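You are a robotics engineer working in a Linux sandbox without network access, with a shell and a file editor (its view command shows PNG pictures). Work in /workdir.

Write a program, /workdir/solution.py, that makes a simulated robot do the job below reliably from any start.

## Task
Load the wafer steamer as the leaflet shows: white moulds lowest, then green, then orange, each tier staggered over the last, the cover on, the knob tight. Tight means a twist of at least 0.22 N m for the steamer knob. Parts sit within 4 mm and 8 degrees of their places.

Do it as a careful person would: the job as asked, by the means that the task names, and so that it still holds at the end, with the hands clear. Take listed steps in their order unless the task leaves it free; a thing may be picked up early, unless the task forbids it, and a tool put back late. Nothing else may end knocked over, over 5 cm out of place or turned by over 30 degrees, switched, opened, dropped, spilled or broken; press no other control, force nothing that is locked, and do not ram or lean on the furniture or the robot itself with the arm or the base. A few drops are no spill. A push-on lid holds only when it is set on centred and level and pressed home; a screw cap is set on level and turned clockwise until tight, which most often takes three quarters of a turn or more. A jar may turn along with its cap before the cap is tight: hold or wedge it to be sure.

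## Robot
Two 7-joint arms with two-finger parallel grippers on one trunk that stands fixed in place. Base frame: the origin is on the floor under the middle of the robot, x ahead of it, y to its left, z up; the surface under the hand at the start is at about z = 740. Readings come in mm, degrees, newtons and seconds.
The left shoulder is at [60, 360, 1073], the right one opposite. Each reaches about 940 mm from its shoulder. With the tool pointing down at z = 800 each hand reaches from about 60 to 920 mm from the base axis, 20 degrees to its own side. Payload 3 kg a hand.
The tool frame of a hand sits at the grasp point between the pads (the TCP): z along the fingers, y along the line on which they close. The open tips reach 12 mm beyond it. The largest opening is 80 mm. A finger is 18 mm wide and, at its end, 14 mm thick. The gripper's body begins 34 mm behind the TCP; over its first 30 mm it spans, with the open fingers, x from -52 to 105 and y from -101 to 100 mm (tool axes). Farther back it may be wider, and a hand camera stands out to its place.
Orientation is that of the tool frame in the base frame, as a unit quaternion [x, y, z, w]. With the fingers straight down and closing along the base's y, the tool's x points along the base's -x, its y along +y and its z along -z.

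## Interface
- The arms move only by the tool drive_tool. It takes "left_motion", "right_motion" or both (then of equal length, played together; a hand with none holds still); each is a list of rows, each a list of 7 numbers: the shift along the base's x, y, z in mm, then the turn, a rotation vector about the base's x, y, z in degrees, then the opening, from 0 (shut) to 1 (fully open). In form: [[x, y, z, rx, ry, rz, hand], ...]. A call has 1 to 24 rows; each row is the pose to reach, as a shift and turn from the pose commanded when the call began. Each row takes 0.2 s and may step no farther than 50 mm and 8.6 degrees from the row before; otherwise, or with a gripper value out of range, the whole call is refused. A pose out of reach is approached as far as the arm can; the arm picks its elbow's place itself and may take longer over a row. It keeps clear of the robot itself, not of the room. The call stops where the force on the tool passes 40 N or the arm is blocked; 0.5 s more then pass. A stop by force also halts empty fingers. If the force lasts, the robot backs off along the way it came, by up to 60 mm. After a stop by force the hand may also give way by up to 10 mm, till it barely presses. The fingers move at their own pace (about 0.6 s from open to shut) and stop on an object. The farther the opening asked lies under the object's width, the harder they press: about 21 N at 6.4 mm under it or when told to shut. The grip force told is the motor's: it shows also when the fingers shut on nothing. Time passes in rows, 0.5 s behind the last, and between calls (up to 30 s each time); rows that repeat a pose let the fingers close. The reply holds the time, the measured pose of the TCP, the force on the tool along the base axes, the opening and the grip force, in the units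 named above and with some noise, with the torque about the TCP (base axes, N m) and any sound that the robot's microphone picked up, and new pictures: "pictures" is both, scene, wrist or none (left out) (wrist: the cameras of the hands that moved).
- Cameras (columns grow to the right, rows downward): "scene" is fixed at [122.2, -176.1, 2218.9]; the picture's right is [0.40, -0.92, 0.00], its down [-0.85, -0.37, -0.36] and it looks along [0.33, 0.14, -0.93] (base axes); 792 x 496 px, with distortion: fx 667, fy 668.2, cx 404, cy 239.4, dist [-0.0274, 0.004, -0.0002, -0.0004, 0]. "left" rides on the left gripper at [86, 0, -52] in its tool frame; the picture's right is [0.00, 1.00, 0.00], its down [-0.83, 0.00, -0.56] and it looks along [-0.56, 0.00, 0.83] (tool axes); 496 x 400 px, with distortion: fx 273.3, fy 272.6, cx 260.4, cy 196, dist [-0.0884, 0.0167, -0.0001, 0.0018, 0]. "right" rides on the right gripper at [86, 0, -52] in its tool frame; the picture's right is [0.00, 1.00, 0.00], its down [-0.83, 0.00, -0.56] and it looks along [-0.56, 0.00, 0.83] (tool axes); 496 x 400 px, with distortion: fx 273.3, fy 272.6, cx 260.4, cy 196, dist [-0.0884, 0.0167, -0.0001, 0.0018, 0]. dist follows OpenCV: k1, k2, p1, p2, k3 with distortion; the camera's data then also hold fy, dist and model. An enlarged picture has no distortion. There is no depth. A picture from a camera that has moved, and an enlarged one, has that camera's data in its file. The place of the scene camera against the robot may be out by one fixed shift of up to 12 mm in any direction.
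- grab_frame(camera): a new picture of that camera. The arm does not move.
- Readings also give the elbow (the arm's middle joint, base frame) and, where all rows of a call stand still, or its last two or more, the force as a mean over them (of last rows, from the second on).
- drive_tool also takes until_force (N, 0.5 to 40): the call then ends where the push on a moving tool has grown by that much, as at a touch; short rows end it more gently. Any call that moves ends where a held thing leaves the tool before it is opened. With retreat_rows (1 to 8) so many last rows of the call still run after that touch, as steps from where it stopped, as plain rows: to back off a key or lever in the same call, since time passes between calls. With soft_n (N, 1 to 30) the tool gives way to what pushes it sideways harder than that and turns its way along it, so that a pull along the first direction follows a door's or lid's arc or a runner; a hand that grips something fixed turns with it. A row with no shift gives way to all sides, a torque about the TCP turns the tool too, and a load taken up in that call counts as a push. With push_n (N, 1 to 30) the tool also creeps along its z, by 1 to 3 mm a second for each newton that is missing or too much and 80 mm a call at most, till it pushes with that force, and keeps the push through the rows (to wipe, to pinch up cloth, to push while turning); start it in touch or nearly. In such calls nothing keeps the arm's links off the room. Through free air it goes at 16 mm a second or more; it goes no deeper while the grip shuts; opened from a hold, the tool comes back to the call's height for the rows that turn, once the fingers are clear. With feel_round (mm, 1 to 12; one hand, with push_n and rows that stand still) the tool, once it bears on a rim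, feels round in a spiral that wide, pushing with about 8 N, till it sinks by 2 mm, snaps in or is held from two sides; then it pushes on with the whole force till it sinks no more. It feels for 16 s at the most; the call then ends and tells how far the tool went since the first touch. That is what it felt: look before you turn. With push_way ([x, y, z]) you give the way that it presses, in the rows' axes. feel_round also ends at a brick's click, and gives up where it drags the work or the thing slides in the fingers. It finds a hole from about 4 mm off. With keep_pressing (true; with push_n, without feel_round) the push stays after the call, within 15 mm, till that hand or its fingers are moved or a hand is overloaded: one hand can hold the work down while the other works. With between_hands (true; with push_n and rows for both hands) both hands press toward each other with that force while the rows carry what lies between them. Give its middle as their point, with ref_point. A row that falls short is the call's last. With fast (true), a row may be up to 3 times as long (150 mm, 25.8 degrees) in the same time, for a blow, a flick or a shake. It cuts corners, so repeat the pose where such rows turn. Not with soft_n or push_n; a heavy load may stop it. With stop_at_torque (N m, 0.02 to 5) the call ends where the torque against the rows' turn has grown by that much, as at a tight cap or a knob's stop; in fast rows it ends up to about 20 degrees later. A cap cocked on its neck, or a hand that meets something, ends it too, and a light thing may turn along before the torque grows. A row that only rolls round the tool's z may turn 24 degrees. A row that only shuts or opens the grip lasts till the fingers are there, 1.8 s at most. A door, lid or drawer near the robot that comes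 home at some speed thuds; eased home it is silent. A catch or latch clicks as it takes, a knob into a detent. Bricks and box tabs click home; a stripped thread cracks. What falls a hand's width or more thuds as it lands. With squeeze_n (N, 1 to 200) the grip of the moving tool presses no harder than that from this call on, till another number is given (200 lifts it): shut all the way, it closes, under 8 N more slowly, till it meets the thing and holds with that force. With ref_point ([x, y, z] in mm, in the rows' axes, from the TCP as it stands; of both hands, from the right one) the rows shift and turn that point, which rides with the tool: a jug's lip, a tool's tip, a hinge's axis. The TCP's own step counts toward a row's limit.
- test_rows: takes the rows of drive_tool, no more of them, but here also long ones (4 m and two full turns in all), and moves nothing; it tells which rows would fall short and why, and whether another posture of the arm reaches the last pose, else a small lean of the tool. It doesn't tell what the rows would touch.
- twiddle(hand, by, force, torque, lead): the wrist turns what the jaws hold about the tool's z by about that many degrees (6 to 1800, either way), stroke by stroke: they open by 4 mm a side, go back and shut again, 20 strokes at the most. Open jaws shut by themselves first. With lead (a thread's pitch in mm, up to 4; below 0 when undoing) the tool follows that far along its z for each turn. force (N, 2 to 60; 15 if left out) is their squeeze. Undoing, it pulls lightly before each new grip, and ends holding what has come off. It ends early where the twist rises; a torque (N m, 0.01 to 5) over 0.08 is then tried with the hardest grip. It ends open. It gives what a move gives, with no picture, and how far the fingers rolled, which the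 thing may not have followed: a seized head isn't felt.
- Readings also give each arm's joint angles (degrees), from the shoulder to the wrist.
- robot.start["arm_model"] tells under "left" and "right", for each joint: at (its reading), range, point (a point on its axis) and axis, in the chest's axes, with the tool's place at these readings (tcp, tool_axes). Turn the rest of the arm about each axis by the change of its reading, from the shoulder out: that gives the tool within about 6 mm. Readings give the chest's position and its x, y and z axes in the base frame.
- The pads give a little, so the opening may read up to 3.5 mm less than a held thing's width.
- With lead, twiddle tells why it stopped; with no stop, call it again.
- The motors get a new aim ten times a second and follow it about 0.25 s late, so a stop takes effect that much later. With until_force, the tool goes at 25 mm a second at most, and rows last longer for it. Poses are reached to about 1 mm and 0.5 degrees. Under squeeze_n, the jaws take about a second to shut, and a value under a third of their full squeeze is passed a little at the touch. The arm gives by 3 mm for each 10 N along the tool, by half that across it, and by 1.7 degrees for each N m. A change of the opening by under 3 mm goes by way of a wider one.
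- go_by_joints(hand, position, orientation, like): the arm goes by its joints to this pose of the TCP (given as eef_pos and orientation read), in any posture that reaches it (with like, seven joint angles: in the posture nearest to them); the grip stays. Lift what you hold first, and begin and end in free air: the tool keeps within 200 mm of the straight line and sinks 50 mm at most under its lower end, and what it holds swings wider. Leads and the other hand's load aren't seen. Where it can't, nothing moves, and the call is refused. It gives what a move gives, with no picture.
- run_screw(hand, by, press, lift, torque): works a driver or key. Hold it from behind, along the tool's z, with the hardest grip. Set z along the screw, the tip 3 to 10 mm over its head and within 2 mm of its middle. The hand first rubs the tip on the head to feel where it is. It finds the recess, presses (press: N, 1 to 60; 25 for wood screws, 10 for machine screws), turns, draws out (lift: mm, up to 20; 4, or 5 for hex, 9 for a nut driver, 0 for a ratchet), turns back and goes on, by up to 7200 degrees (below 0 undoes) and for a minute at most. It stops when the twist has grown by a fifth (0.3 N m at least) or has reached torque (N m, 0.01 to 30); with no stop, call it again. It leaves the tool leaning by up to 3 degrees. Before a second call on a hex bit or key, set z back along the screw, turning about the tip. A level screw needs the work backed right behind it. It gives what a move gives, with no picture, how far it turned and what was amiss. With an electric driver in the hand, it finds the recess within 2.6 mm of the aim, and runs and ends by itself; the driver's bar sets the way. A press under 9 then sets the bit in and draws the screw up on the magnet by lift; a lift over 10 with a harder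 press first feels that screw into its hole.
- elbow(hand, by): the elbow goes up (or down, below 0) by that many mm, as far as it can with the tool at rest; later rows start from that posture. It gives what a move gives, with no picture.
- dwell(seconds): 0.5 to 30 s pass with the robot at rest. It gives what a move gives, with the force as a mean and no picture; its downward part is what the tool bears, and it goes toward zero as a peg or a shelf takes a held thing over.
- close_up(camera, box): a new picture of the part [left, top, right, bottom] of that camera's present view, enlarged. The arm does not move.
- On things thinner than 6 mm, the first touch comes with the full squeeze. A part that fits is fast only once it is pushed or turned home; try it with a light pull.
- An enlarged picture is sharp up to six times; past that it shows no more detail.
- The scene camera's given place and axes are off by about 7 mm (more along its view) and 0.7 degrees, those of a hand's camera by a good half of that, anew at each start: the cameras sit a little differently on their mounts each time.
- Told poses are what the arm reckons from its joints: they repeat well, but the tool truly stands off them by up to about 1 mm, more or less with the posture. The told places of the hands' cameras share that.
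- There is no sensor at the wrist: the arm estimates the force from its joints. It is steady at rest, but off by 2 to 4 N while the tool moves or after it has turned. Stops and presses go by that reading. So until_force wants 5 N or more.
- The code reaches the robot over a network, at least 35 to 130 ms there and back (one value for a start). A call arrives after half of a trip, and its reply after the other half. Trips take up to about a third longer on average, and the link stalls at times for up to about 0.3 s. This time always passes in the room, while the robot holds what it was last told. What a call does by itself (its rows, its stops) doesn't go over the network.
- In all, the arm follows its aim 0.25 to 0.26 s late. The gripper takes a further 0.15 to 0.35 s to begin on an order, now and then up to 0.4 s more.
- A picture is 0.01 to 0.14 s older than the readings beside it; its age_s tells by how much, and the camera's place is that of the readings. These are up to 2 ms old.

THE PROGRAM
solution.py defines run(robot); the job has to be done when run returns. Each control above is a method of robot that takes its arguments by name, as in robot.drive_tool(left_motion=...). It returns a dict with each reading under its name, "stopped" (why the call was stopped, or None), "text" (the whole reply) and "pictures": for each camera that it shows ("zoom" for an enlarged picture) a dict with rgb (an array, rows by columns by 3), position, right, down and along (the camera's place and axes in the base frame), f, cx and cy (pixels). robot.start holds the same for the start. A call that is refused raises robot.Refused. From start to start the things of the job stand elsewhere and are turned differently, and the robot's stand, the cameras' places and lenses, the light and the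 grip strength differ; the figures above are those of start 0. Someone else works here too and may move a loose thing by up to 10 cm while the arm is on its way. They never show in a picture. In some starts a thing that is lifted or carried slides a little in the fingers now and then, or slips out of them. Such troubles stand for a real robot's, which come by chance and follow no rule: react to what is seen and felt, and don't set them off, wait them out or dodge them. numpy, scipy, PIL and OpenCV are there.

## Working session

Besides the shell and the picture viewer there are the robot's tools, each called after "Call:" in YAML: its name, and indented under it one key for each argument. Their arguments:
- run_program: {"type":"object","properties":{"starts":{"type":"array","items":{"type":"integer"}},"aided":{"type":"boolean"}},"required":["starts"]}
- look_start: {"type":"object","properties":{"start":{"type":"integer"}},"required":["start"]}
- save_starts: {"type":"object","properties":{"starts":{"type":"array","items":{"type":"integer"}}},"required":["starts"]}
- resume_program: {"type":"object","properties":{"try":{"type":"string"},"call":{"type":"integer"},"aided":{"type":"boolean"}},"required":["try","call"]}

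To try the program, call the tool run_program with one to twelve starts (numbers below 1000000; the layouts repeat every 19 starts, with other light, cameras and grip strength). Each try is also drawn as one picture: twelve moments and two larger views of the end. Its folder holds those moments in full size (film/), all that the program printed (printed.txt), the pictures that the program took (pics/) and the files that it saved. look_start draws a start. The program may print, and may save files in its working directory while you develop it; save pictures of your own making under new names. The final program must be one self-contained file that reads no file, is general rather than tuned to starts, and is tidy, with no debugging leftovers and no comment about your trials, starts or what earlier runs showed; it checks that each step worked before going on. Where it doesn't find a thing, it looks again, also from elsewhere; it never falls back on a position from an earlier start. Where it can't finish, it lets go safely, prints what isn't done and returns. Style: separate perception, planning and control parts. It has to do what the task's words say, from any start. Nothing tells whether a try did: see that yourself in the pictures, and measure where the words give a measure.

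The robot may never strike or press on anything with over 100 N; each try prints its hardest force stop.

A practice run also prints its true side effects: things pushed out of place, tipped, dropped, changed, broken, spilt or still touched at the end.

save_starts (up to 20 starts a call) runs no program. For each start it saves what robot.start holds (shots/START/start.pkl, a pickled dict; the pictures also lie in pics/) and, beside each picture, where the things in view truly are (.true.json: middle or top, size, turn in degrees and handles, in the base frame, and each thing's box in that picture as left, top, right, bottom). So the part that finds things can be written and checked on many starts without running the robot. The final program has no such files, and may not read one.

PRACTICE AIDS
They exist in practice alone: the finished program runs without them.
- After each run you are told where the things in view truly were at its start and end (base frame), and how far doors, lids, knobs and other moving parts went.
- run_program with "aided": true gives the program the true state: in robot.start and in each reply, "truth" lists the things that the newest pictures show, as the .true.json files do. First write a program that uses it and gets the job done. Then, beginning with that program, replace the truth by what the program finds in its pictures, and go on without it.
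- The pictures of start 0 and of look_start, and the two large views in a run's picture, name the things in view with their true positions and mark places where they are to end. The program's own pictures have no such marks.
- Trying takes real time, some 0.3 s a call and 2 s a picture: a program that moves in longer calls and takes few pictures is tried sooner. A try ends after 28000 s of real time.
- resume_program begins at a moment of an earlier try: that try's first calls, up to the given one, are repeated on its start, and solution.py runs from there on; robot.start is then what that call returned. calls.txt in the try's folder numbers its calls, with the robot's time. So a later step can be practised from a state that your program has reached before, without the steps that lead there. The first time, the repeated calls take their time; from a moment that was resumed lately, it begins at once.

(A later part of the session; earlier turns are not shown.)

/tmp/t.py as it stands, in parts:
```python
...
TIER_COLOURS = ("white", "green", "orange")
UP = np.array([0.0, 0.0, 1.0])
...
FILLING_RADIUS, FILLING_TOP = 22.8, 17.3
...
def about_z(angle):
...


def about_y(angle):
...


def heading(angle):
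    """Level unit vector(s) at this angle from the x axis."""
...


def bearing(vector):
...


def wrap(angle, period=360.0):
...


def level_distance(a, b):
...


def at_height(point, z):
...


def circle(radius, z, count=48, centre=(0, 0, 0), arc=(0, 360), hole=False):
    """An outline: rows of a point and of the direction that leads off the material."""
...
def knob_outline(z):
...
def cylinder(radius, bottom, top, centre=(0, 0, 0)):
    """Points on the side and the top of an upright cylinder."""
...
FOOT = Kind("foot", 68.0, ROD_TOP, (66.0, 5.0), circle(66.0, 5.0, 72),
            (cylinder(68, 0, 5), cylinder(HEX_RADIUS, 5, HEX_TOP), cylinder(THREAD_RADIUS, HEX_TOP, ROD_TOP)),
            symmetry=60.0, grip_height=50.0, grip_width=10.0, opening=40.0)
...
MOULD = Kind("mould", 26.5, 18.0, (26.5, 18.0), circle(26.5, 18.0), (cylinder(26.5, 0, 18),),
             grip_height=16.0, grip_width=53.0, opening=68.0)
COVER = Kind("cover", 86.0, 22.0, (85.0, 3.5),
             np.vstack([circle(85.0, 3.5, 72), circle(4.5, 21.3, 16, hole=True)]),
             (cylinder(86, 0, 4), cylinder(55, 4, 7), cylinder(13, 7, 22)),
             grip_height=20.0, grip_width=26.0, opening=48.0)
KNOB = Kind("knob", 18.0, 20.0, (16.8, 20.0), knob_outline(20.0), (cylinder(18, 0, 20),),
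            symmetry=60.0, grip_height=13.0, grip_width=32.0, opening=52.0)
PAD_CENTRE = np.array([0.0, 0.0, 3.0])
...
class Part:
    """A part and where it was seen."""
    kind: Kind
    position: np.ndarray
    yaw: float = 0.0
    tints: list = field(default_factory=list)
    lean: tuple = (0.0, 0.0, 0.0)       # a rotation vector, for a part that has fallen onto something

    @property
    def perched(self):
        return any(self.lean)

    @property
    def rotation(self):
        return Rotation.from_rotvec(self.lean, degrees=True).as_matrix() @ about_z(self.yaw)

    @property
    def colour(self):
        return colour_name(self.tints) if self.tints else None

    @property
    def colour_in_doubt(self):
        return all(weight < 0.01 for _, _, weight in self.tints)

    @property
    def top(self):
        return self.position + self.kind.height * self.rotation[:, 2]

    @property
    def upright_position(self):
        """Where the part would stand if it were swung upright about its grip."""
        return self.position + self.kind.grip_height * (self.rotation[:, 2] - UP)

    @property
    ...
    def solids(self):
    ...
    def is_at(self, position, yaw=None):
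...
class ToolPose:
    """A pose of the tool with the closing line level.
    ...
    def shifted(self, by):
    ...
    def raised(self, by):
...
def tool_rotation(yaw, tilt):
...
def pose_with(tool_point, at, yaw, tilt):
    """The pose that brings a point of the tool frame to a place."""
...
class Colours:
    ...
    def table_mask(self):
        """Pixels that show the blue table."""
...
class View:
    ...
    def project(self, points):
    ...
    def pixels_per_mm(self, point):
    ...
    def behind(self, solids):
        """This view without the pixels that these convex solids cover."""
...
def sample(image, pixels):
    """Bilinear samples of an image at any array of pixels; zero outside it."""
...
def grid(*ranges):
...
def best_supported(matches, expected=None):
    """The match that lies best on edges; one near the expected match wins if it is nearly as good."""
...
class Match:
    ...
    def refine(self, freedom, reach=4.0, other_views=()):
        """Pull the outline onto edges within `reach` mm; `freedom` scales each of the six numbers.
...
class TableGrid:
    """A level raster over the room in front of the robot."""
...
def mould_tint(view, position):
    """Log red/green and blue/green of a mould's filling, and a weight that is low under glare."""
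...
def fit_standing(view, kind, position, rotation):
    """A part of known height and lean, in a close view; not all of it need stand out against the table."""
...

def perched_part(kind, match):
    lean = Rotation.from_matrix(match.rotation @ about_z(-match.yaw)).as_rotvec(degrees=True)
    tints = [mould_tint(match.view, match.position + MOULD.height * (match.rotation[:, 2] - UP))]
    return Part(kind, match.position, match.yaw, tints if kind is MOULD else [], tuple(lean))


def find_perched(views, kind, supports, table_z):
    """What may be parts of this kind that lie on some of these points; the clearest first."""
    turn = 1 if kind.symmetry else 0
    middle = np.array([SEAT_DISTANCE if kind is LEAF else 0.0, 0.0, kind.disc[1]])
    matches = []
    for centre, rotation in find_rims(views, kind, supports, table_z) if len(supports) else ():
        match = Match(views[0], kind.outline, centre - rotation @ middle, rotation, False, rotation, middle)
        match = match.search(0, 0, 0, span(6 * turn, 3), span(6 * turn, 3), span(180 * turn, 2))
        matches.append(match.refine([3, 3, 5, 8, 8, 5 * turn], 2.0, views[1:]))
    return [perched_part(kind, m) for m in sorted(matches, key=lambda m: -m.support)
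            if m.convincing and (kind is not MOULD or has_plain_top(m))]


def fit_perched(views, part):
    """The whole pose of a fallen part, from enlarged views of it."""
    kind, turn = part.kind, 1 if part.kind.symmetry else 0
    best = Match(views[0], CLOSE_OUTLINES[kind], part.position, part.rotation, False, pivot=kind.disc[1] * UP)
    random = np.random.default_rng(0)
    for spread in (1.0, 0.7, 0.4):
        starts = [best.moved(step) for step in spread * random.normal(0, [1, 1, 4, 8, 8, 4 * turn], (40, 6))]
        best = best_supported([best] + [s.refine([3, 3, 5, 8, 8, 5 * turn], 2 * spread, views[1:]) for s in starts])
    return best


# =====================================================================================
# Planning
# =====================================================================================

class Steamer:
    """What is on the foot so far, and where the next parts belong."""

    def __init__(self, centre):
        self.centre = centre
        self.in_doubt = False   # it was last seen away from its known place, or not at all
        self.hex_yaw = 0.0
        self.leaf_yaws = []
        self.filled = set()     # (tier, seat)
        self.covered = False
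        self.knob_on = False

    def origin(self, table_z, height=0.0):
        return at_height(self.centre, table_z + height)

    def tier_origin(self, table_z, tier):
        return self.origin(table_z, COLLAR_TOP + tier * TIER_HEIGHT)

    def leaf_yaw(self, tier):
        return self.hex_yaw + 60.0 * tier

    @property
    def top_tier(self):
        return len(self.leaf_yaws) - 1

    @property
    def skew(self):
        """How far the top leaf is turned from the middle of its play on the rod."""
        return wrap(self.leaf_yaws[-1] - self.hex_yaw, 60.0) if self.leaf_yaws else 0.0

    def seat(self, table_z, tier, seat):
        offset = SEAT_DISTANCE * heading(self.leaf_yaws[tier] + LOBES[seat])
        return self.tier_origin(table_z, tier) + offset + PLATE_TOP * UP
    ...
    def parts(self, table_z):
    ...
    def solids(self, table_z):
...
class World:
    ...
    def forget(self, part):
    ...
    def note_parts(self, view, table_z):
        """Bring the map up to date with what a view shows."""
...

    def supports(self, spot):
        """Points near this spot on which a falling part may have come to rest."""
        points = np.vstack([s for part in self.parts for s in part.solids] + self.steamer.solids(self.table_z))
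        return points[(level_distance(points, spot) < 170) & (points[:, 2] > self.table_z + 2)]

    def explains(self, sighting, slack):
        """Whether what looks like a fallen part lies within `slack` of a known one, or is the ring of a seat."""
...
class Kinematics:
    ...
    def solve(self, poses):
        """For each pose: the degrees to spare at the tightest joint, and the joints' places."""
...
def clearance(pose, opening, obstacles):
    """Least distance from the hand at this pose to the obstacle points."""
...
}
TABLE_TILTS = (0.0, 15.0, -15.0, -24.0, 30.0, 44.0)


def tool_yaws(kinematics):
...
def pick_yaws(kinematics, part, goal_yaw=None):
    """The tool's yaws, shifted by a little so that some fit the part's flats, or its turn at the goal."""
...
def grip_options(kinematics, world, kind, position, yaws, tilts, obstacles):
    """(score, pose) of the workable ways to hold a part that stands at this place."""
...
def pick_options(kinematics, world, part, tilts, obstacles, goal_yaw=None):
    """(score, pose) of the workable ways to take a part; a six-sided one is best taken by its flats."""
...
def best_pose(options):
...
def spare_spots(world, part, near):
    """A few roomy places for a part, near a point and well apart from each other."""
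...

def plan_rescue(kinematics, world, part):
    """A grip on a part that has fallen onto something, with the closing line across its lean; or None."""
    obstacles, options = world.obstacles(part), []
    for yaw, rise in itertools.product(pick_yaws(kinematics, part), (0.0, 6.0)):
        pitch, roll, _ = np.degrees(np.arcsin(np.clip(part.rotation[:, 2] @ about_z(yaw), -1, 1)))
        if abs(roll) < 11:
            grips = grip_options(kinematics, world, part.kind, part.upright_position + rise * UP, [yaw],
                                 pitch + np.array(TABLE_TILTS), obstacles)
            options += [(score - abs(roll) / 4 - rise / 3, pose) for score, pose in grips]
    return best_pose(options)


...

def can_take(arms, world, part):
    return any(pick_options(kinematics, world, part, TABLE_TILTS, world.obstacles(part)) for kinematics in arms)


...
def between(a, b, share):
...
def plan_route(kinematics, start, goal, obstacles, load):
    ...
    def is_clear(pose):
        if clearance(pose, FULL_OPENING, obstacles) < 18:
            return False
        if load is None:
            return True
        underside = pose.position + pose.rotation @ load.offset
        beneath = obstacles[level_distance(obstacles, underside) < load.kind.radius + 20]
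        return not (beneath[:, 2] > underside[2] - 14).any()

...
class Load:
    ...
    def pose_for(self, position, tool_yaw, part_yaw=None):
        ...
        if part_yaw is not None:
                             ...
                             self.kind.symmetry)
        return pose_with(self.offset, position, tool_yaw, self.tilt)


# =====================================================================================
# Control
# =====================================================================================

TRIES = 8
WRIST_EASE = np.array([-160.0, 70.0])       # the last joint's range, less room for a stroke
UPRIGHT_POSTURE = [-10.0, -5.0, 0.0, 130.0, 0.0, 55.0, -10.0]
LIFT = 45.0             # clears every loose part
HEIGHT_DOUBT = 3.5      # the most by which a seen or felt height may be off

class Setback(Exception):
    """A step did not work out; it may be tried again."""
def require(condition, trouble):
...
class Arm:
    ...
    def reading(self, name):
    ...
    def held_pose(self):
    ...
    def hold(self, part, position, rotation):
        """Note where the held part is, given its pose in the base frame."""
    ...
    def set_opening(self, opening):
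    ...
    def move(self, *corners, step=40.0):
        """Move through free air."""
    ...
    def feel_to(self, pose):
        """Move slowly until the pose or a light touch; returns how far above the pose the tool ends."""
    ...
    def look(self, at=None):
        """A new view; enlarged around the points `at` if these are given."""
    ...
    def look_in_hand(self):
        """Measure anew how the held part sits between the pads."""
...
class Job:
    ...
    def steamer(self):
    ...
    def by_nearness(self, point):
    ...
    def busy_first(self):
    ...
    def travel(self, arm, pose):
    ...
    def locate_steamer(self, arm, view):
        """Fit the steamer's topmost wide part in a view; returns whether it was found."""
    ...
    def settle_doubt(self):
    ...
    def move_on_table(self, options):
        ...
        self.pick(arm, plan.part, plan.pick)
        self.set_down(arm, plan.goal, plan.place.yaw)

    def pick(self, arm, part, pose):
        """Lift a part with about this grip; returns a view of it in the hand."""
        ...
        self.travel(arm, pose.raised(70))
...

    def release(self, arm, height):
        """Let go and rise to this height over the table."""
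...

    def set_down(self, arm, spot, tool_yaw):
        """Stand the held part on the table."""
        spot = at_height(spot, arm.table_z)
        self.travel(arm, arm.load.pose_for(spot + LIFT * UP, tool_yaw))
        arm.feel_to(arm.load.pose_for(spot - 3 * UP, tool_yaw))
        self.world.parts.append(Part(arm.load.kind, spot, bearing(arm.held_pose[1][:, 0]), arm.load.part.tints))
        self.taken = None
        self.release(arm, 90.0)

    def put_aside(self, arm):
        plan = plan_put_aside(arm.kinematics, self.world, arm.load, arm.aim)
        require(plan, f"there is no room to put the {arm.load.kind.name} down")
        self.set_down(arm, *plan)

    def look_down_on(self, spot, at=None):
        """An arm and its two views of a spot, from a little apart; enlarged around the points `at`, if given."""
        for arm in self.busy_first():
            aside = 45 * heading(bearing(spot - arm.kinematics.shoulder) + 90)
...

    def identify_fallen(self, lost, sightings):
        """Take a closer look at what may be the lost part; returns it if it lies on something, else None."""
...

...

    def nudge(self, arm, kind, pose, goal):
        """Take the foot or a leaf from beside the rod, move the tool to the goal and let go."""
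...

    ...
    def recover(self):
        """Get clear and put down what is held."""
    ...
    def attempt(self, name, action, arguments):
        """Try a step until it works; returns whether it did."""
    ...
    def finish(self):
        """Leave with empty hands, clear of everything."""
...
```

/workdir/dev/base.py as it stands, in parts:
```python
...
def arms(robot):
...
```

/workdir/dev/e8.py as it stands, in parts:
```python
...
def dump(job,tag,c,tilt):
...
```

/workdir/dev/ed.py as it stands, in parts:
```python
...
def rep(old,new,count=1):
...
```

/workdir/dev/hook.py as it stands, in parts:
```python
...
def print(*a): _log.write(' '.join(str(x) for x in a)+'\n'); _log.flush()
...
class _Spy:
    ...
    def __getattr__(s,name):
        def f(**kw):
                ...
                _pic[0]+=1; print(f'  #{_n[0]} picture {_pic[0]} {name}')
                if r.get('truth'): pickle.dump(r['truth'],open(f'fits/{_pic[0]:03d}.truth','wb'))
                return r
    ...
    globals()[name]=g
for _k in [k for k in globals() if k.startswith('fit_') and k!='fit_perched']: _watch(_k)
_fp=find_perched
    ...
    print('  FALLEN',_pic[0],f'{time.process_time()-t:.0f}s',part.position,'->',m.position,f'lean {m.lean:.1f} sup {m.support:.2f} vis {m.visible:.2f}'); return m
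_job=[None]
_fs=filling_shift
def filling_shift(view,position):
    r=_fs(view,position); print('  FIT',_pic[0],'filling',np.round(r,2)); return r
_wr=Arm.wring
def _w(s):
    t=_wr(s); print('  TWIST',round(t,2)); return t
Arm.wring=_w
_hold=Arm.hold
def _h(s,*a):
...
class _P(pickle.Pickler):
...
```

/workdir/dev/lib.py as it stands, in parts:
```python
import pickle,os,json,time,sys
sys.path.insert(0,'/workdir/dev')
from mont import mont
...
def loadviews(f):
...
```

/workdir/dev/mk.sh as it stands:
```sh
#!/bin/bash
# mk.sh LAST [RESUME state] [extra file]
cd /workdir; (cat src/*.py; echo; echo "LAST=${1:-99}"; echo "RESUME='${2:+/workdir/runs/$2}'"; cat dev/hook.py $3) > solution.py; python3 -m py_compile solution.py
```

View /tmp/a.png

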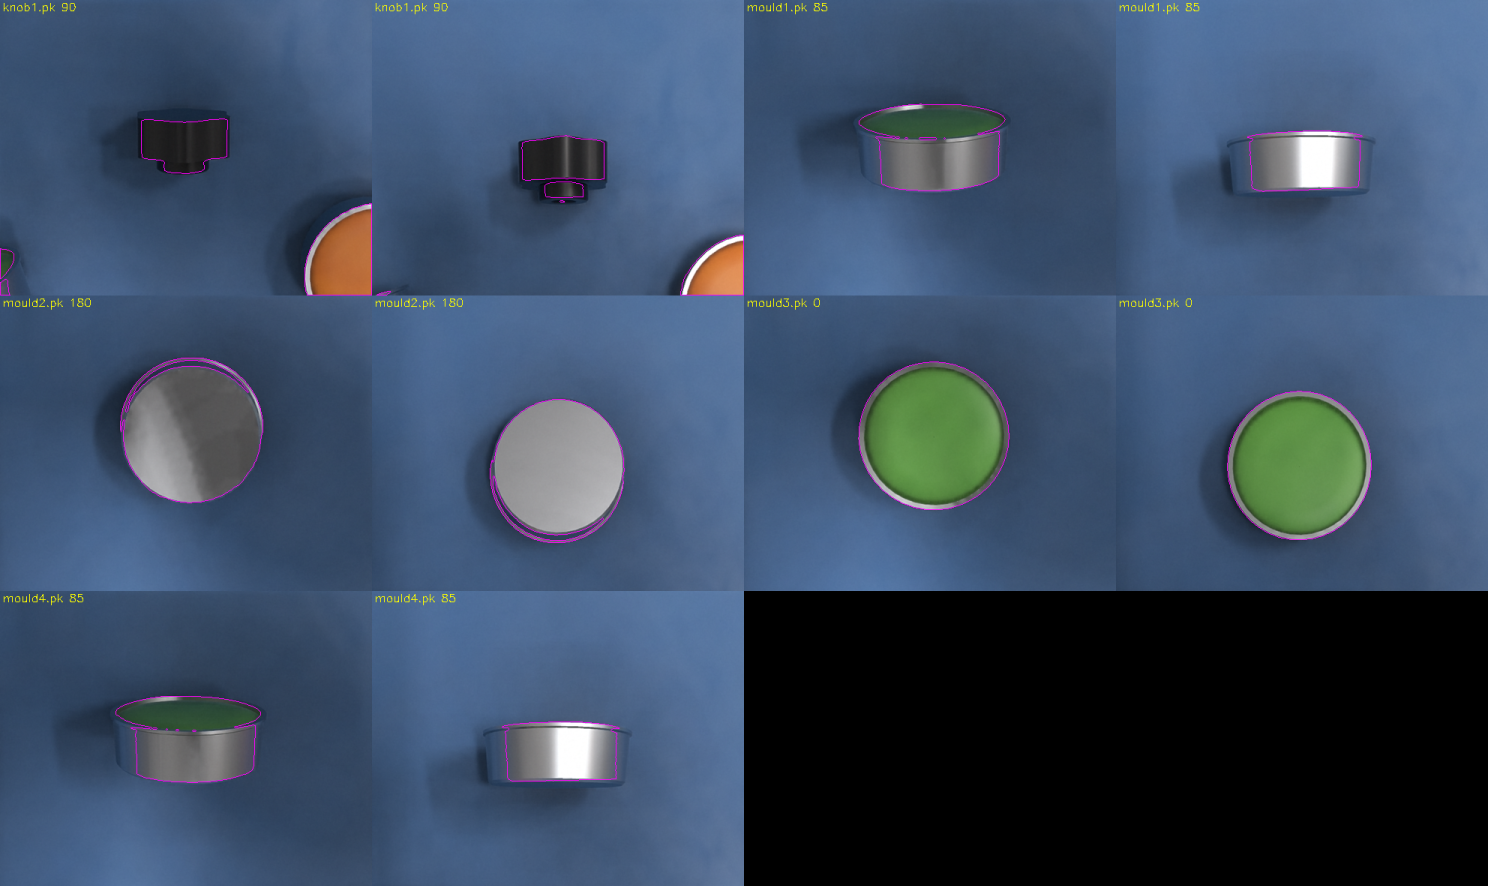

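```bash
cd /workdir && cat > /tmp/edit1.py <<'EOF'
import sys; sys.path.insert(0,'/workdir/dev')
from ed import rep, between

# ---- head
rep('''    lean: tuple = (0.0, 0.0, 0.0)       # a rotation vector, for a part that has fallen onto something

    @property
    def perched(self):
        return any(self.lean)
''','''    lean: tuple = (0.0, 0.0, 0.0)       # a rotation vector, for a part that has fallen

    @classmethod
    def lying(cls, kind, position, rotation, tints):
        yaw = bearing(rotation[:, 0])
        lean = Rotation.from_matrix(rotation @ about_z(-yaw)).as_rotvec(degrees=True)
        return cls(kind, position, yaw, tints, tuple(lean))

    @property
    def fallen(self):
        return any(self.lean)

    @property
    def overturned(self):
        return self.rotation[2, 2] < 0.5
''')
rep('''        return self.position + self.kind.grip_height * (self.rotation[:, 2] - UP)
''','''        if self.rotation[2, 2] < -0.5:
            return self.top
        return self.position + self.kind.grip_height * (self.rotation[:, 2] - UP)
''')

# ---- perception
between('def perched_part(kind, match):','def find_perched(','''def perched_part(kind, match):
    tints = [mould_tint(match.view, match.position + MOULD.height * (match.rotation[:, 2] - UP))]
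    return Part.lying(kind, match.position, match.rotation, tints if kind is MOULD else [])


''')
rep('''        best = best_supported([best] + [s.refine([3, 3, 5, 8, 8, 5 * turn], 2 * spread, views[1:]) for s in starts])
    return best
''','''        best = best_supported([best] + [s.refine([3, 3, 5, 8, 8, 5 * turn], 2 * spread, views[1:]) for s in starts])
    return best


# The parts that are small enough to tumble when they fall: the leans at which they can lie on the table.
RESTING_LEANS = {MOULD: (0.0, 85.0, 180.0), KNOB: (0.0, 41.0, 90.0, 180.0)}

# Their edges, each with the way that its flat face looks and how far upward that must be for it to
# stand out: steep shiny faces mirror the table.
EDGES = {
    MOULD: ((circle(24.6, 0.0), -1, 0.6), (circle(26.5, 17.0), -1, 0.6), (MOULD.outline, 1, 0.6),
            (circle(FILLING_RADIUS, FILLING_TOP), 1, 0.0)),
    KNOB: ((circle(9.0, 0.0), -1, 0.6), (knob_outline(6.0), -1, 0.6), (KNOB.outline, 1, 0.6)),
}


def find_strays(views, table, table_z):
    """Spots on the table at which all views show something else than the table; the widest first."""
    cells = TableGrid.cells + table_z * UP
    stray = ndimage.binary_erosion(table, iterations=4)
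    for view in views:
        stray &= sample((1 - view.colours.table_mask()) * view.clear, view.project(cells + 30 * UP)) > 0.5
    depth = ndimage.distance_transform_edt(stray) * TableGrid.STEP
    labels, count = ndimage.label(stray)
    patches = [(depth[labels == k].max(), cells[labels == k].mean(axis=0)) for k in range(1, count + 1)]
    return [spot for width, spot in sorted(patches, key=lambda patch: -patch[0]) if 4 < width < 35]


def patch_extents(view, point, directions):
    """How far, in pixels along each direction, the patch reaches that stands out from the table at this point."""
    patches = ndimage.binary_opening(view.clear > view.colours.table_mask())
    pixels = np.argwhere(patches)[:, ::-1]
    if not len(pixels):
        return np.zeros(len(directions))
    labels = ndimage.label(ndimage.binary_dilation(patches, iterations=4))[0][patches]
    own = labels == labels[level_distance(pixels, view.project(point)).argmin()]
    return (pixels[own] @ directions.T).max(axis=0)


def resting_poses(kind, spot):
    """The ways in which a part can lie at this spot on the table, each with the points that then stand out."""
    corners = np.vstack([edge[:, :3] for edge, _, _ in EDGES[kind]])
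    for lean in RESTING_LEANS[kind]:
        for way, spin in grid(range(0, 360, 5) if lean % 180 else 0, np.arange(0, kind.symmetry or 1, 6)):
            rotation = about_z(way) @ about_y(lean) @ about_z(spin)
            position = spot - at_height(kind.height / 2 * rotation[:, 2], (corners @ rotation[2]).min())
            points = np.vstack([edge[(edge[:, 3:] @ rotation[2] > 0.6) | (facing * rotation[2, 2] > least), :3]
                                for edge, facing, least in EDGES[kind]])
            yield position, rotation, position + points @ rotation.T


def fit_resting(views, kind, spot):
    """How a part lies about this spot on the table: the share of its outline that agrees, its place and rotation."""
    directions, middle = heading(np.arange(0.0, 360.0, 10.0))[:, :2], spot + 20 * UP

    def extents(points):
        return np.concatenate([(view.project(points) @ directions.T).max(axis=0) for view in views]) / scale

    scale = views[0].pixels_per_mm(middle)
    seen = np.concatenate([patch_extents(view, middle, directions) for view in views]) / scale
    slopes = np.column_stack([extents(middle + [step]) - extents(middle[None]) for step in np.eye(3)[:2]])
    fits = []
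    for position, rotation, points in resting_poses(kind, spot):
        offsets, shift = seen - extents(points), np.zeros(2)
        for spread in (30.0, 3.0, 1.5, 1.0):
            weights = 1 / (1 + ((offsets - slopes @ shift) / spread) ** 2)
            shift = np.linalg.solve(slopes.T * weights @ slopes, slopes.T * weights @ offsets)
        fits.append((np.mean(1 / (1 + (offsets - slopes @ shift) ** 2)), position + at_height(shift, 0), rotation))
    return max(fits, key=lambda fit: fit[0])
''')

# ---- planning
rep('''TABLE_TILTS = (0.0, 15.0, -15.0, -24.0, 30.0, 44.0)
''','''TABLE_TILTS = (0.0, 15.0, -15.0, -24.0, 30.0, 44.0)
TILT_LIMITS = (-30.0, 52.0)     # beyond them, the camera or the back of the hand comes close to the table
''')
between('def plan_rescue(','def can_take(','''def resting_tilt(level_tilt):
    """The least lean at which a held part can be laid on the table, and the tool's tilt for that.

    `level_tilt` is the tool's tilt that would hold the part upright.
    """
    tilts = [(abs(lean), wrap(level_tilt + lean)) for lean in (0.0, 90.0, -90.0, 180.0)]
    lean, tilt = next((lean, tilt) for lean, tilt in tilts if abs(tilt - np.clip(tilt, *TILT_LIMITS)) < 11)
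    return lean, float(np.clip(tilt, *TILT_LIMITS))


def rescue_options(kinematics, world, part):
    """(score, pose) of the grips on a fallen part that close across its lean; best are those that can right it."""
    obstacles, options = world.obstacles(part), []
    for yaw, rise in itertools.product(pick_yaws(kinematics, part), (0.0, 6.0)):
        ahead, aside, up = part.rotation[:, 2] @ about_z(yaw)
        pitch, roll = np.degrees(np.arctan2([ahead, aside], [up, np.hypot(ahead, up)]))
        if abs(roll) < 11:
            tilts = {0.0, *TILT_LIMITS} if part.overturned else set(np.clip(pitch + TABLE_TILTS, *TILT_LIMITS))
            grips = grip_options(kinematics, world, part.kind, part.upright_position + rise * UP, [yaw], tilts,
                                 obstacles)
            options += [(score - abs(roll) / 4 - rise / 3 - resting_tilt(pose.tilt - pitch)[0] / 15, pose)
                        for score, pose in grips]
    return options


def plan_put_aside(kinematics, world, load, pose):
    """A free spot for a held part and the tool's yaw there; or None.

    Unless the part comes upright, the hand must have room there to take it again from the other side.
    """
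    lean, tilt = resting_tilt(load.tilt)
    tilts = {tilt, *TILT_LIMITS} if lean else {tilt}
    near, obstacles = (pose.position + kinematics.easy_spot) / 2, world.obstacles()
    for spot in spare_spots(world, load.part, near) + spare_spots(world, replace(load.part, kind=COVER), near):
        options = grip_options(kinematics, world, load.kind, spot, tool_yaws(kinematics), tilts, obstacles)
        scores = {p.yaw: [score for score, other in options if other.yaw == p.yaw] for _, p in options}
        yaws = [yaw for yaw in scores if len(scores[yaw]) == len(tilts) and (not lean or min(scores[yaw]) > 2)]
        if yaws:
            return spot, max(yaws, key=lambda yaw: min(scores[yaw]) - abs(yaw - pose.yaw) / 150)
    return None


''')
rep('''        underside = pose.position + pose.rotation @ load.offset
''','''        underside = pose.position + load.underside(pose.rotation)
''')
rep('''        return pose_with(self.offset, position, tool_yaw, self.tilt)
''','''        return pose_with(self.offset, position, tool_yaw, self.tilt)

    def underside(self, tool):
        """The way from a tool with this rotation to the part's lowest level, under its middle."""
        points = (self.offset + np.vstack(self.kind.solids) @ self.rotation.T) @ tool.T
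        return at_height(points.mean(axis=0), points[:, 2].min())

    def pose_on_table(self, spot, tool_yaw):
        """The tool pose that lays the part at this spot, as near to upright as the table allows."""
        tilt = resting_tilt(self.tilt)[1]
        return ToolPose(spot - self.underside(tool_rotation(tool_yaw, tilt)), tool_yaw, tilt)
''')

# ---- control
between('    def pick(self, arm, part, pose):','    def release(self, arm, height):','''    def aim_at(self, arm, part, pose):
        """Look at a part from over its grip; returns the corrected grip and the part's match."""
        kind, planned, world = part.kind, replace(part), self.world
        view = arm.look()
        if not part.fallen:
            world.note_parts(view, arm.table_z)
            require(part in world.parts, f"the {kind.name} is no longer where it was")
            part.position = at_height(part.position, arm.table_z)
        match = fit_standing(view, kind, part.position, part.rotation)
        if not match.convincing:
            world.forget(part)
            raise Setback(f"the {kind.name} is not seen where it was")
        turn = wrap(match.yaw - planned.yaw, kind.symmetry) if kind.symmetry else 0.0
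        pose = replace(pose.shifted(match.position - planned.position), yaw=pose.yaw + turn)
        require(level_distance(match.position, planned.position) < 15 and abs(turn) < 12
                and clearance(pose, kind.opening, world.obstacles(part)) > 1.5,
                f"things round the {kind.name} are not as they were")
        return pose, match

    def pick(self, arm, part, pose):
        """Lift a part with about this grip; returns a view of it in the hand, unless it is overturned."""
        kind = part.kind
        self.travel(arm, pose.raised(70))
        pose, seen = (pose, part) if part.overturned else self.aim_at(arm, part, pose)
        arm.opening = kind.opening
        arm.move(pose.raised(50 if part.overturned else 32))
        require(arm.feel_to(pose) < 2, f"the fingers met something above the {kind.name}")
        arm.set_opening(0.0)
        self.world.forget(part)
        if abs(arm.reading("width") - kind.grip_width) > 5:
            arm.set_opening(kind.opening)
            raise Setback(f"the fingers missed the {kind.name}")
        self.taken, self.carrier = part, arm
        arm.hold(part, seen.position, seen.rotation)
        arm.move(pose.raised(LIFT), step=15)
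        return None if part.overturned else arm.look_in_hand()

''')
between('    def set_down(self, arm, spot, tool_yaw):','    def look_down_on(self, spot','''    def set_down(self, arm, spot, tool_yaw):
        """Lay the held part on the table; returns the part as it is expected to stand there."""
        spot = at_height(spot, arm.table_z)
        pose = arm.load.pose_on_table(spot, tool_yaw)
        self.travel(arm, pose.raised(LIFT))
        arm.feel_to(pose.raised(-4))
        part = Part(arm.load.kind, spot, bearing(arm.held_pose[1][:, 0]), arm.load.part.tints)
        self.release(arm, 100.0)
        return part

    def put_aside(self, arm):
        """Lay the held part on a free spot; it counts as lost until it is seen to stand there."""
        plan = plan_put_aside(arm.kinematics, self.world, arm.load, arm.aim)
        require(plan, f"there is no room to put the {arm.load.kind.name} down")
        self.taken = self.set_down(arm, *plan)

''')
rep('''        self.set_down(arm, plan.goal, plan.place.yaw)
''','''        self.world.parts.append(self.set_down(arm, plan.goal, plan.place.yaw))
        self.taken = None
''')
between('    def identify_fallen(self, lost, sightings):','    def nudge(self, arm','''    def identify_perched(self, lost, sightings):
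        """Take a closer look at what may be the lost part; returns it if it lies on something, else None."""
        sightings = [s for s in sightings if s.colour == lost.colour and not self.world.explains(s, 11.0)]
        for _ in range(5):
            if not sightings:
                break
            rough = sightings[0]
            sightings = [s for s in sightings if level_distance(s.top, rough.top) > 10]
            arm, views = self.look_down_on(rough.top, np.vstack(rough.solids))
            match = fit_perched(views, rough)
            fallen = Part.lying(lost.kind, match.position, match.rotation, lost.tints)
            if (match.support > 0.65 and not self.world.explains(fallen, 6.0)
                    and (match.lean > 5 or match.position[2] > arm.table_z + 2)):
                return fallen
        return None

    def identify_tumbled(self, lost, views, table_z):
        """Map what these views show on the table; returns the lost part if it lies there but not upright.

        Upside down, the knob may pass for an upright one, and any mould for a white one.
        """
        world, known = self.world, list(self.world.parts)
        for view in views:
            world.note_parts(view, table_z)
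        if lost.kind not in RESTING_LEANS:
            return None
        doubtful = [p for p in world.loose(lost.kind) if p not in known and p.colour in (None, "white")]
        others = world.solids(without=doubtful)
        for spot in find_strays([view.behind(others) for view in views], world.table, table_z)[:4]:
            arm, close = self.look_down_on(spot, spot + cylinder(36, 0, 50))
            share, position, rotation = fit_resting([view.behind(others) for view in close], lost.kind,
                                                    at_height(spot, arm.table_z))
            if share > 0.5 and rotation[2, 2] < 0.9:
                world.parts = [p for p in world.parts if p not in doubtful or level_distance(p.position, spot) > 20]
                return Part.lying(lost.kind, position, rotation, lost.tints)
        return None

    def search_for(self, lost):
        """Look for a part that is not on the map; returns it if it has to be rescued from how it lies."""
        world, stop = self.world, self.carrier.last_loaded_at
        count = len(world.loose(lost.kind, lost.colour))
        way_back = (lost.position - stop) * min(1.0, 60.0 / (level_distance(lost.position, stop) + 1.0))
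        for spot in (stop + way_back, self.steamer.centre, lost.position):
            arm, views = self.look_down_on(spot)
            if level_distance(spot, self.steamer.centre) < 150:
                self.locate_steamer(arm, views[0])
                self.settle_doubt()
            fallen = (self.identify_perched(lost, find_perched(views, lost.kind, world.supports(spot), arm.table_z))
                      or self.identify_tumbled(lost, views, arm.table_z))
            if fallen or len(world.loose(lost.kind, lost.colour)) > count:
                return fallen
        return None

    def retrieve(self, place=None, yaw=None):
        """See that a part that was lost on its way stands upright on the table.

        Returns True if it is at its place instead, which is reckoned from the foot.
        """
        for _ in range(6):
            fallen = self.taken and self.search_for(self.taken)
            if not fallen:
                self.taken = None
                return False
            if place is not None and fallen.is_at(self.steamer.origin(self.busy_arm.table_z) + place, yaw):
                return True
            self.rescue(fallen)
        raise Setback(f"the fallen {self.taken.kind.name} does not come upright")

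    def rescue(self, part):
        """Take up a fallen part and lay it on the table, upright or a quarter turn nearer to it."""
        options = [(score, arm, pose) for arm in self.busy_first()
                   for score, pose in rescue_options(arm.kinematics, self.world, part)]
        require(options, f"the fallen {part.kind.name} cannot be gripped")
        _, arm, pose = max(options, key=lambda option: option[0] + 3 * (option[1] is self.busy_arm))
        self.pick(arm, part, pose)
        self.put_aside(arm)

''')
rep('''    def supports(self, spot):
        """Points near this spot on which a falling part may have come to rest."""
        points = np.vstack([s for part in self.parts for s in part.solids] + self.steamer.solids(self.table_z))
''','''    def solids(self, without=()):
        loose = [s for part in self.parts if part not in without and part.kind is not FOOT for s in part.solids]
        return loose + self.steamer.solids(self.table_z)

    def supports(self, spot):
        """Points near this spot on which a falling part may have come to rest."""
        points = np.vstack(self.solids())
''')
EOF
python /tmp/edit1.py && cat >> dev/hook.py <<'EOF'
_fr=globals()['fit_resting']
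EOF
python - <<'EOF'
s=open('/workdir/dev/hook.py').read()
s=s.replace("_fr=globals()['fit_resting']\n","")
s=s.replace("k!='fit_perched'","k not in('fit_perched','fit_resting')")
s=s.replace("_job=[None]\n","""_job=[None]
_fr=fit_resting
def _pack(views): return [(dict(v.picture,rgb=np.asarray(v.picture['rgb'],'u1')),v.position,v.axes,np.packbits(v.clear>0)) for v in views]
def fit_resting(views,kind,spot):
    t=time.process_time(); r=_fr(views,kind,spot)
    T=[x for x in _truth[0] or [] if kind.name in x['name'] and level_distance(x['centre'],spot)<30]
    _P(open(f'fits/{_pic[0]:03d}_{kind.name}0.pk','wb')).dump((_pack(views),spot,spot[2],T[0]['tilt'] if T else None,None))
    print('  RESTING',_pic[0],kind.name,f'{time.process_time()-t:.0f}s share {r[0]:.2f} lean {np.degrees(np.arccos(r[2][2,2])):.0f} toward {bearing(r[2][:,2]):.0f}',r[1]+kind.height/2*r[2][:,2],'truth',[(x['centre'],x['tilt']) for x in T]); return r
""")
s=s.replace("if r.get('truth'): pickle","if r.get('truth'): _truth[0]=r['truth']; pickle")
open('/workdir/dev/hook.py','w').write(s)
EOF
cat > dev/t11.py <<'EOF'
import glob
ALL=dict(RESTING_LEANS)
for f in sorted(sum((glob.glob(f'/workdir/runs/{a}*/fits/*[0-9].pk') for a in sys.argv[1:]),[])):
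    vs,c,z,t,w=loadviews(f); kind=KNOB if 'knob' in f else MOULD; out=[]; t0=time.time()
    for lean in ALL[kind]:
        RESTING_LEANS[kind]=(lean,); out.append((*fit_resting(vs,kind,at_height(c,z)),lean))
    b=max(out,key=lambda o:o[0])
    ok=(b[0]<.5) if t is None else abs(b[3]-t)<12
    print('ok ' if ok else 'BAD',f.split('/')[-3],os.path.basename(f),t,' '.join(f'{o[3]:.0f}:{o[0]:.2f}' for o in out),(b[1]+kind.height/2*b[2][:,2]-c).round(1),round(bearing(b[2][:,2])),f'{time.time()-t0:.1f}s')
    g=f[:-3]+'_wide.pk'
    if os.path.exists(g):
        vs,c,z,t,w=loadviews(g); print('     strays',[(s-c)[:2].round().tolist() for s in find_strays([v.behind(w.solids()) for v in vs],w.table,z)])
EOF
(cat src/*.py dev/lib.py dev/t11.py) > /tmp/t.py && python /tmp/t.py 047
```

```text
ok  047_start545 knob1.pk 90 0:0.28 41:0.38 90:0.84 180:0.42 [1.3 2.3 1.9] -110 0.3s
     strays [[0.0, 1.0]]
ok  047_start545 mould1.pk 85 0:0.21 85:0.58 180:0.29 [-0.9  1.7  1.9] -90 0.1s
     strays [[-0.0, 0.0]]
ok  047_start545 mould2.pk 180 0:0.40 85:0.25 180:0.87 [-0.5  2.3  2.2] 0 0.1s
     strays [[0.0, 2.0]]
ok  047_start545 mould3.pk 0 0:0.79 85:0.21 180:0.41 [0.1 2.2 2.2] 0 0.1s
     strays [[0.0, 2.0]]
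ok  047_start545 mould4.pk 85 0:0.20 85:0.66 180:0.30 [-1.5  1.8  1.9] -90 0.1s
     strays [[-1.0, 0.0]]
```

```bash
cd /workdir && cat src/*.py > /tmp/full.py && python -m py_compile /tmp/full.py && grep -n "def fit_resting\|def rescue_options\|def identify_tumbled\|def search_for\|def pose_on_table\|\.perched\|plan_rescue" src/*.py; ls runs | tail -3; cat > dev/e9.py <<'EOF'

def lay_overturned(job,part,quarters,rng):
    """Practice set-up: lay a part down on its side or upside down, facing any way."""
    w=job.world; kind=part.kind; half=26.5 if kind is MOULD else 17
    for arm in job.by_nearness(part.position):
        pose=best_pose(pick_options(arm.kinematics,w,part,(52.,),w.obstacles(part)))
        if pose: break
    z=arm.table_z; near=arm.kinematics.easy_spot+[rng.uniform(0,150),rng.uniform(-150,150),0]
    for spot in spare_spots(w,part,near)+spare_spots(w,replace(part,kind=COVER),near):
        tilts=(-30,52) if quarters==2 else (-30,)
        yaws=[y for y in tool_yaws(arm.kinematics) if sum(s>1.5 for s,_ in grip_options(arm.kinematics,w,MOULD,spot,[y],tilts,w.obstacles(part)))==len(tilts)]
        if yaws: break
    spot=at_height(spot,z); yaw=rng.choice(yaws)
    job.pick(arm,part,pose)
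    for k in range(1,quarters+1):
        h=half if k%2 else kind.grip_height
        job.travel(arm,pose_with(PAD_CENTRE,spot+(h+45)*UP,yaw,-30))
        arm.feel_to(pose_with(PAD_CENTRE,spot+(h-4)*UP,yaw,-30))
        job.release(arm,110)
        if k==quarters: break
        arm.look(); x=min((x for x in arm.reply['truth'] if kind.name in x['name']),key=lambda x:level_distance(x['centre'],spot))
        if abs(x['tilt']-90)>20: break
        at=np.array(x['centre'])+(kind.grip_height-kind.height/2+2)*heading(yaw)
        pose=pose_with(PAD_CENTRE,at,yaw,52)
        job.travel(arm,pose.raised(70)); arm.opening=kind.opening; arm.move(pose.raised(45)); arm.feel_to(pose); arm.set_opening(0.)
        arm.hold(part,at-kind.grip_height*UP,np.eye(3)); arm.move(pose.raised(45),step=15)
    job.taken=replace(part,position=spot+[25,-30,0])
def report(job):
    print('AFTER',[(x['name'],x['centre'],x['tilt']) for x in _truth[0] if x['tilt'] and 'leaflet' not in x['name']],
          {c:len(job.world.loose(MOULD,c)) for c in TIER_COLOURS},len(job.world.loose(KNOB)))
def extra(job,robot):
    w=job.world; rng=np.random.default_rng(int(abs(job.steamer.centre[0])))
    for kind,colour,quarters in ((KNOB,None,2),(MOULD,'green',2),(KNOB,None,1),(MOULD,'white',1),(MOULD,'white',2),(MOULD,'orange',1)):
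        print('CASE',kind.name,colour,quarters,'call',_n[0])
        part=min(w.loose(kind,colour),key=lambda p:level_distance(p.position,job.arms[1].kinematics.easy_spot))
        try: lay_overturned(job,part,quarters,rng)
        except Setback as e: print('SETUP',e); job.recover()
        print('RESULT',job.attempt('retrieve',job.retrieve,())); report(job)
    job.finish()
EOF
dev/mk.sh 1 045_start545/state_end.pkl dev/e9.py
```

```text
src/1_perception.py:613:def fit_resting(views, kind, spot):
src/2_planning.py:372:def rescue_options(kinematics, world, part):
src/2_planning.py:554:    def pose_on_table(self, spot, tool_yaw):
src/3_control.py:502:    def identify_tumbled(self, lost, views, table_z):
src/3_control.py:523:    def search_for(self, lost):
045_start545
046_start545
047_start545
```

Call:
resume_program:
  try: "045_start545"
  call: 38
  aided: true

```text
start 545: the program ran to its end; ended at 975 s after 543 calls; force stops 0; side effects: none; picture: runs/048_start545/film.png
truly, at the start (base frame, mm): steamer foot middle [776.0, 38.0, 810.0], turned -175.0 degrees; steamer leaf middle [539.0, 246.0, 756.0], turned -83.0 degrees; white sago mould middle [526.0, -54.0, 749.0], turned -82.0 degrees; white sago mould middle [486.0, -416.0, 749.0], turned -170.0 degrees; white sago mould middle [480.0, -300.0, 749.0], turned -99.0 degrees; steamer leaf middle [733.0, 281.0, 756.0], turned -39.0 degrees; green sago mould middle [547.0, -170.0, 749.0], turned 124.0 degrees; green sago mould middle [663.0, -303.0, 749.0], turned 67.0 degrees; green sago mould middle [639.0, -485.0, 749.0], turned -15.0 degrees; steamer leaf middle [725.0, 499.0, 756.0], turned -81.0 degrees; orange sago mould middle [577.0, -298.0, 749.0], turned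 6.0 degrees; orange sago mould middle [851.0, -305.0, 749.0], turned -126.0 degrees; orange sago mould middle [631.0, -384.0, 749.0], turned -7.0 degrees; drip cover middle [707.0, -164.0, 751.0], turned -90.0 degrees; steamer knob middle [612.0, 20.0, 750.0], turned 151.0 degrees
truly, at the end (base frame, mm): steamer foot middle [776.0, 38.0, 810.0], turned -175.0 degrees; steamer leaf middle [539.0, 246.0, 756.0], turned -83.0 degrees; white sago mould middle [526.0, -54.0, 749.0], turned -82.0 degrees; white sago mould middle [486.0, -416.0, 749.0], turned -170.0 degrees; white sago mould middle [490.0, -236.0, 749.0], turned -8.0 degrees; steamer leaf middle [733.0, 281.0, 756.0], turned -39.0 degrees; green sago mould middle [745.0, -351.0, 749.0], turned 160.0 degrees; green sago mould middle [663.0, -303.0, 749.0], turned 67.0 degrees; green sago mould middle [639.0, -485.0, 749.0], turned -15.0 degrees; steamer leaf middle [725.0, 499.0, 756.0], turned -81.0 degrees; orange sago mould middle [579.0, -259.0, 749.0], turned 159.0 degrees; orange sago mould middle [851.0, -305.0, 749.0], turned -126.0 degrees; orange sago mould middle [631.0, -384.0, 749.0], turned -7.0 degrees; drip cover middle [707.0, -164.0, 751.0], turned -90.0 degrees; steamer knob middle [541.0, 401.0, 750.0], turned 20.0 degrees
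```

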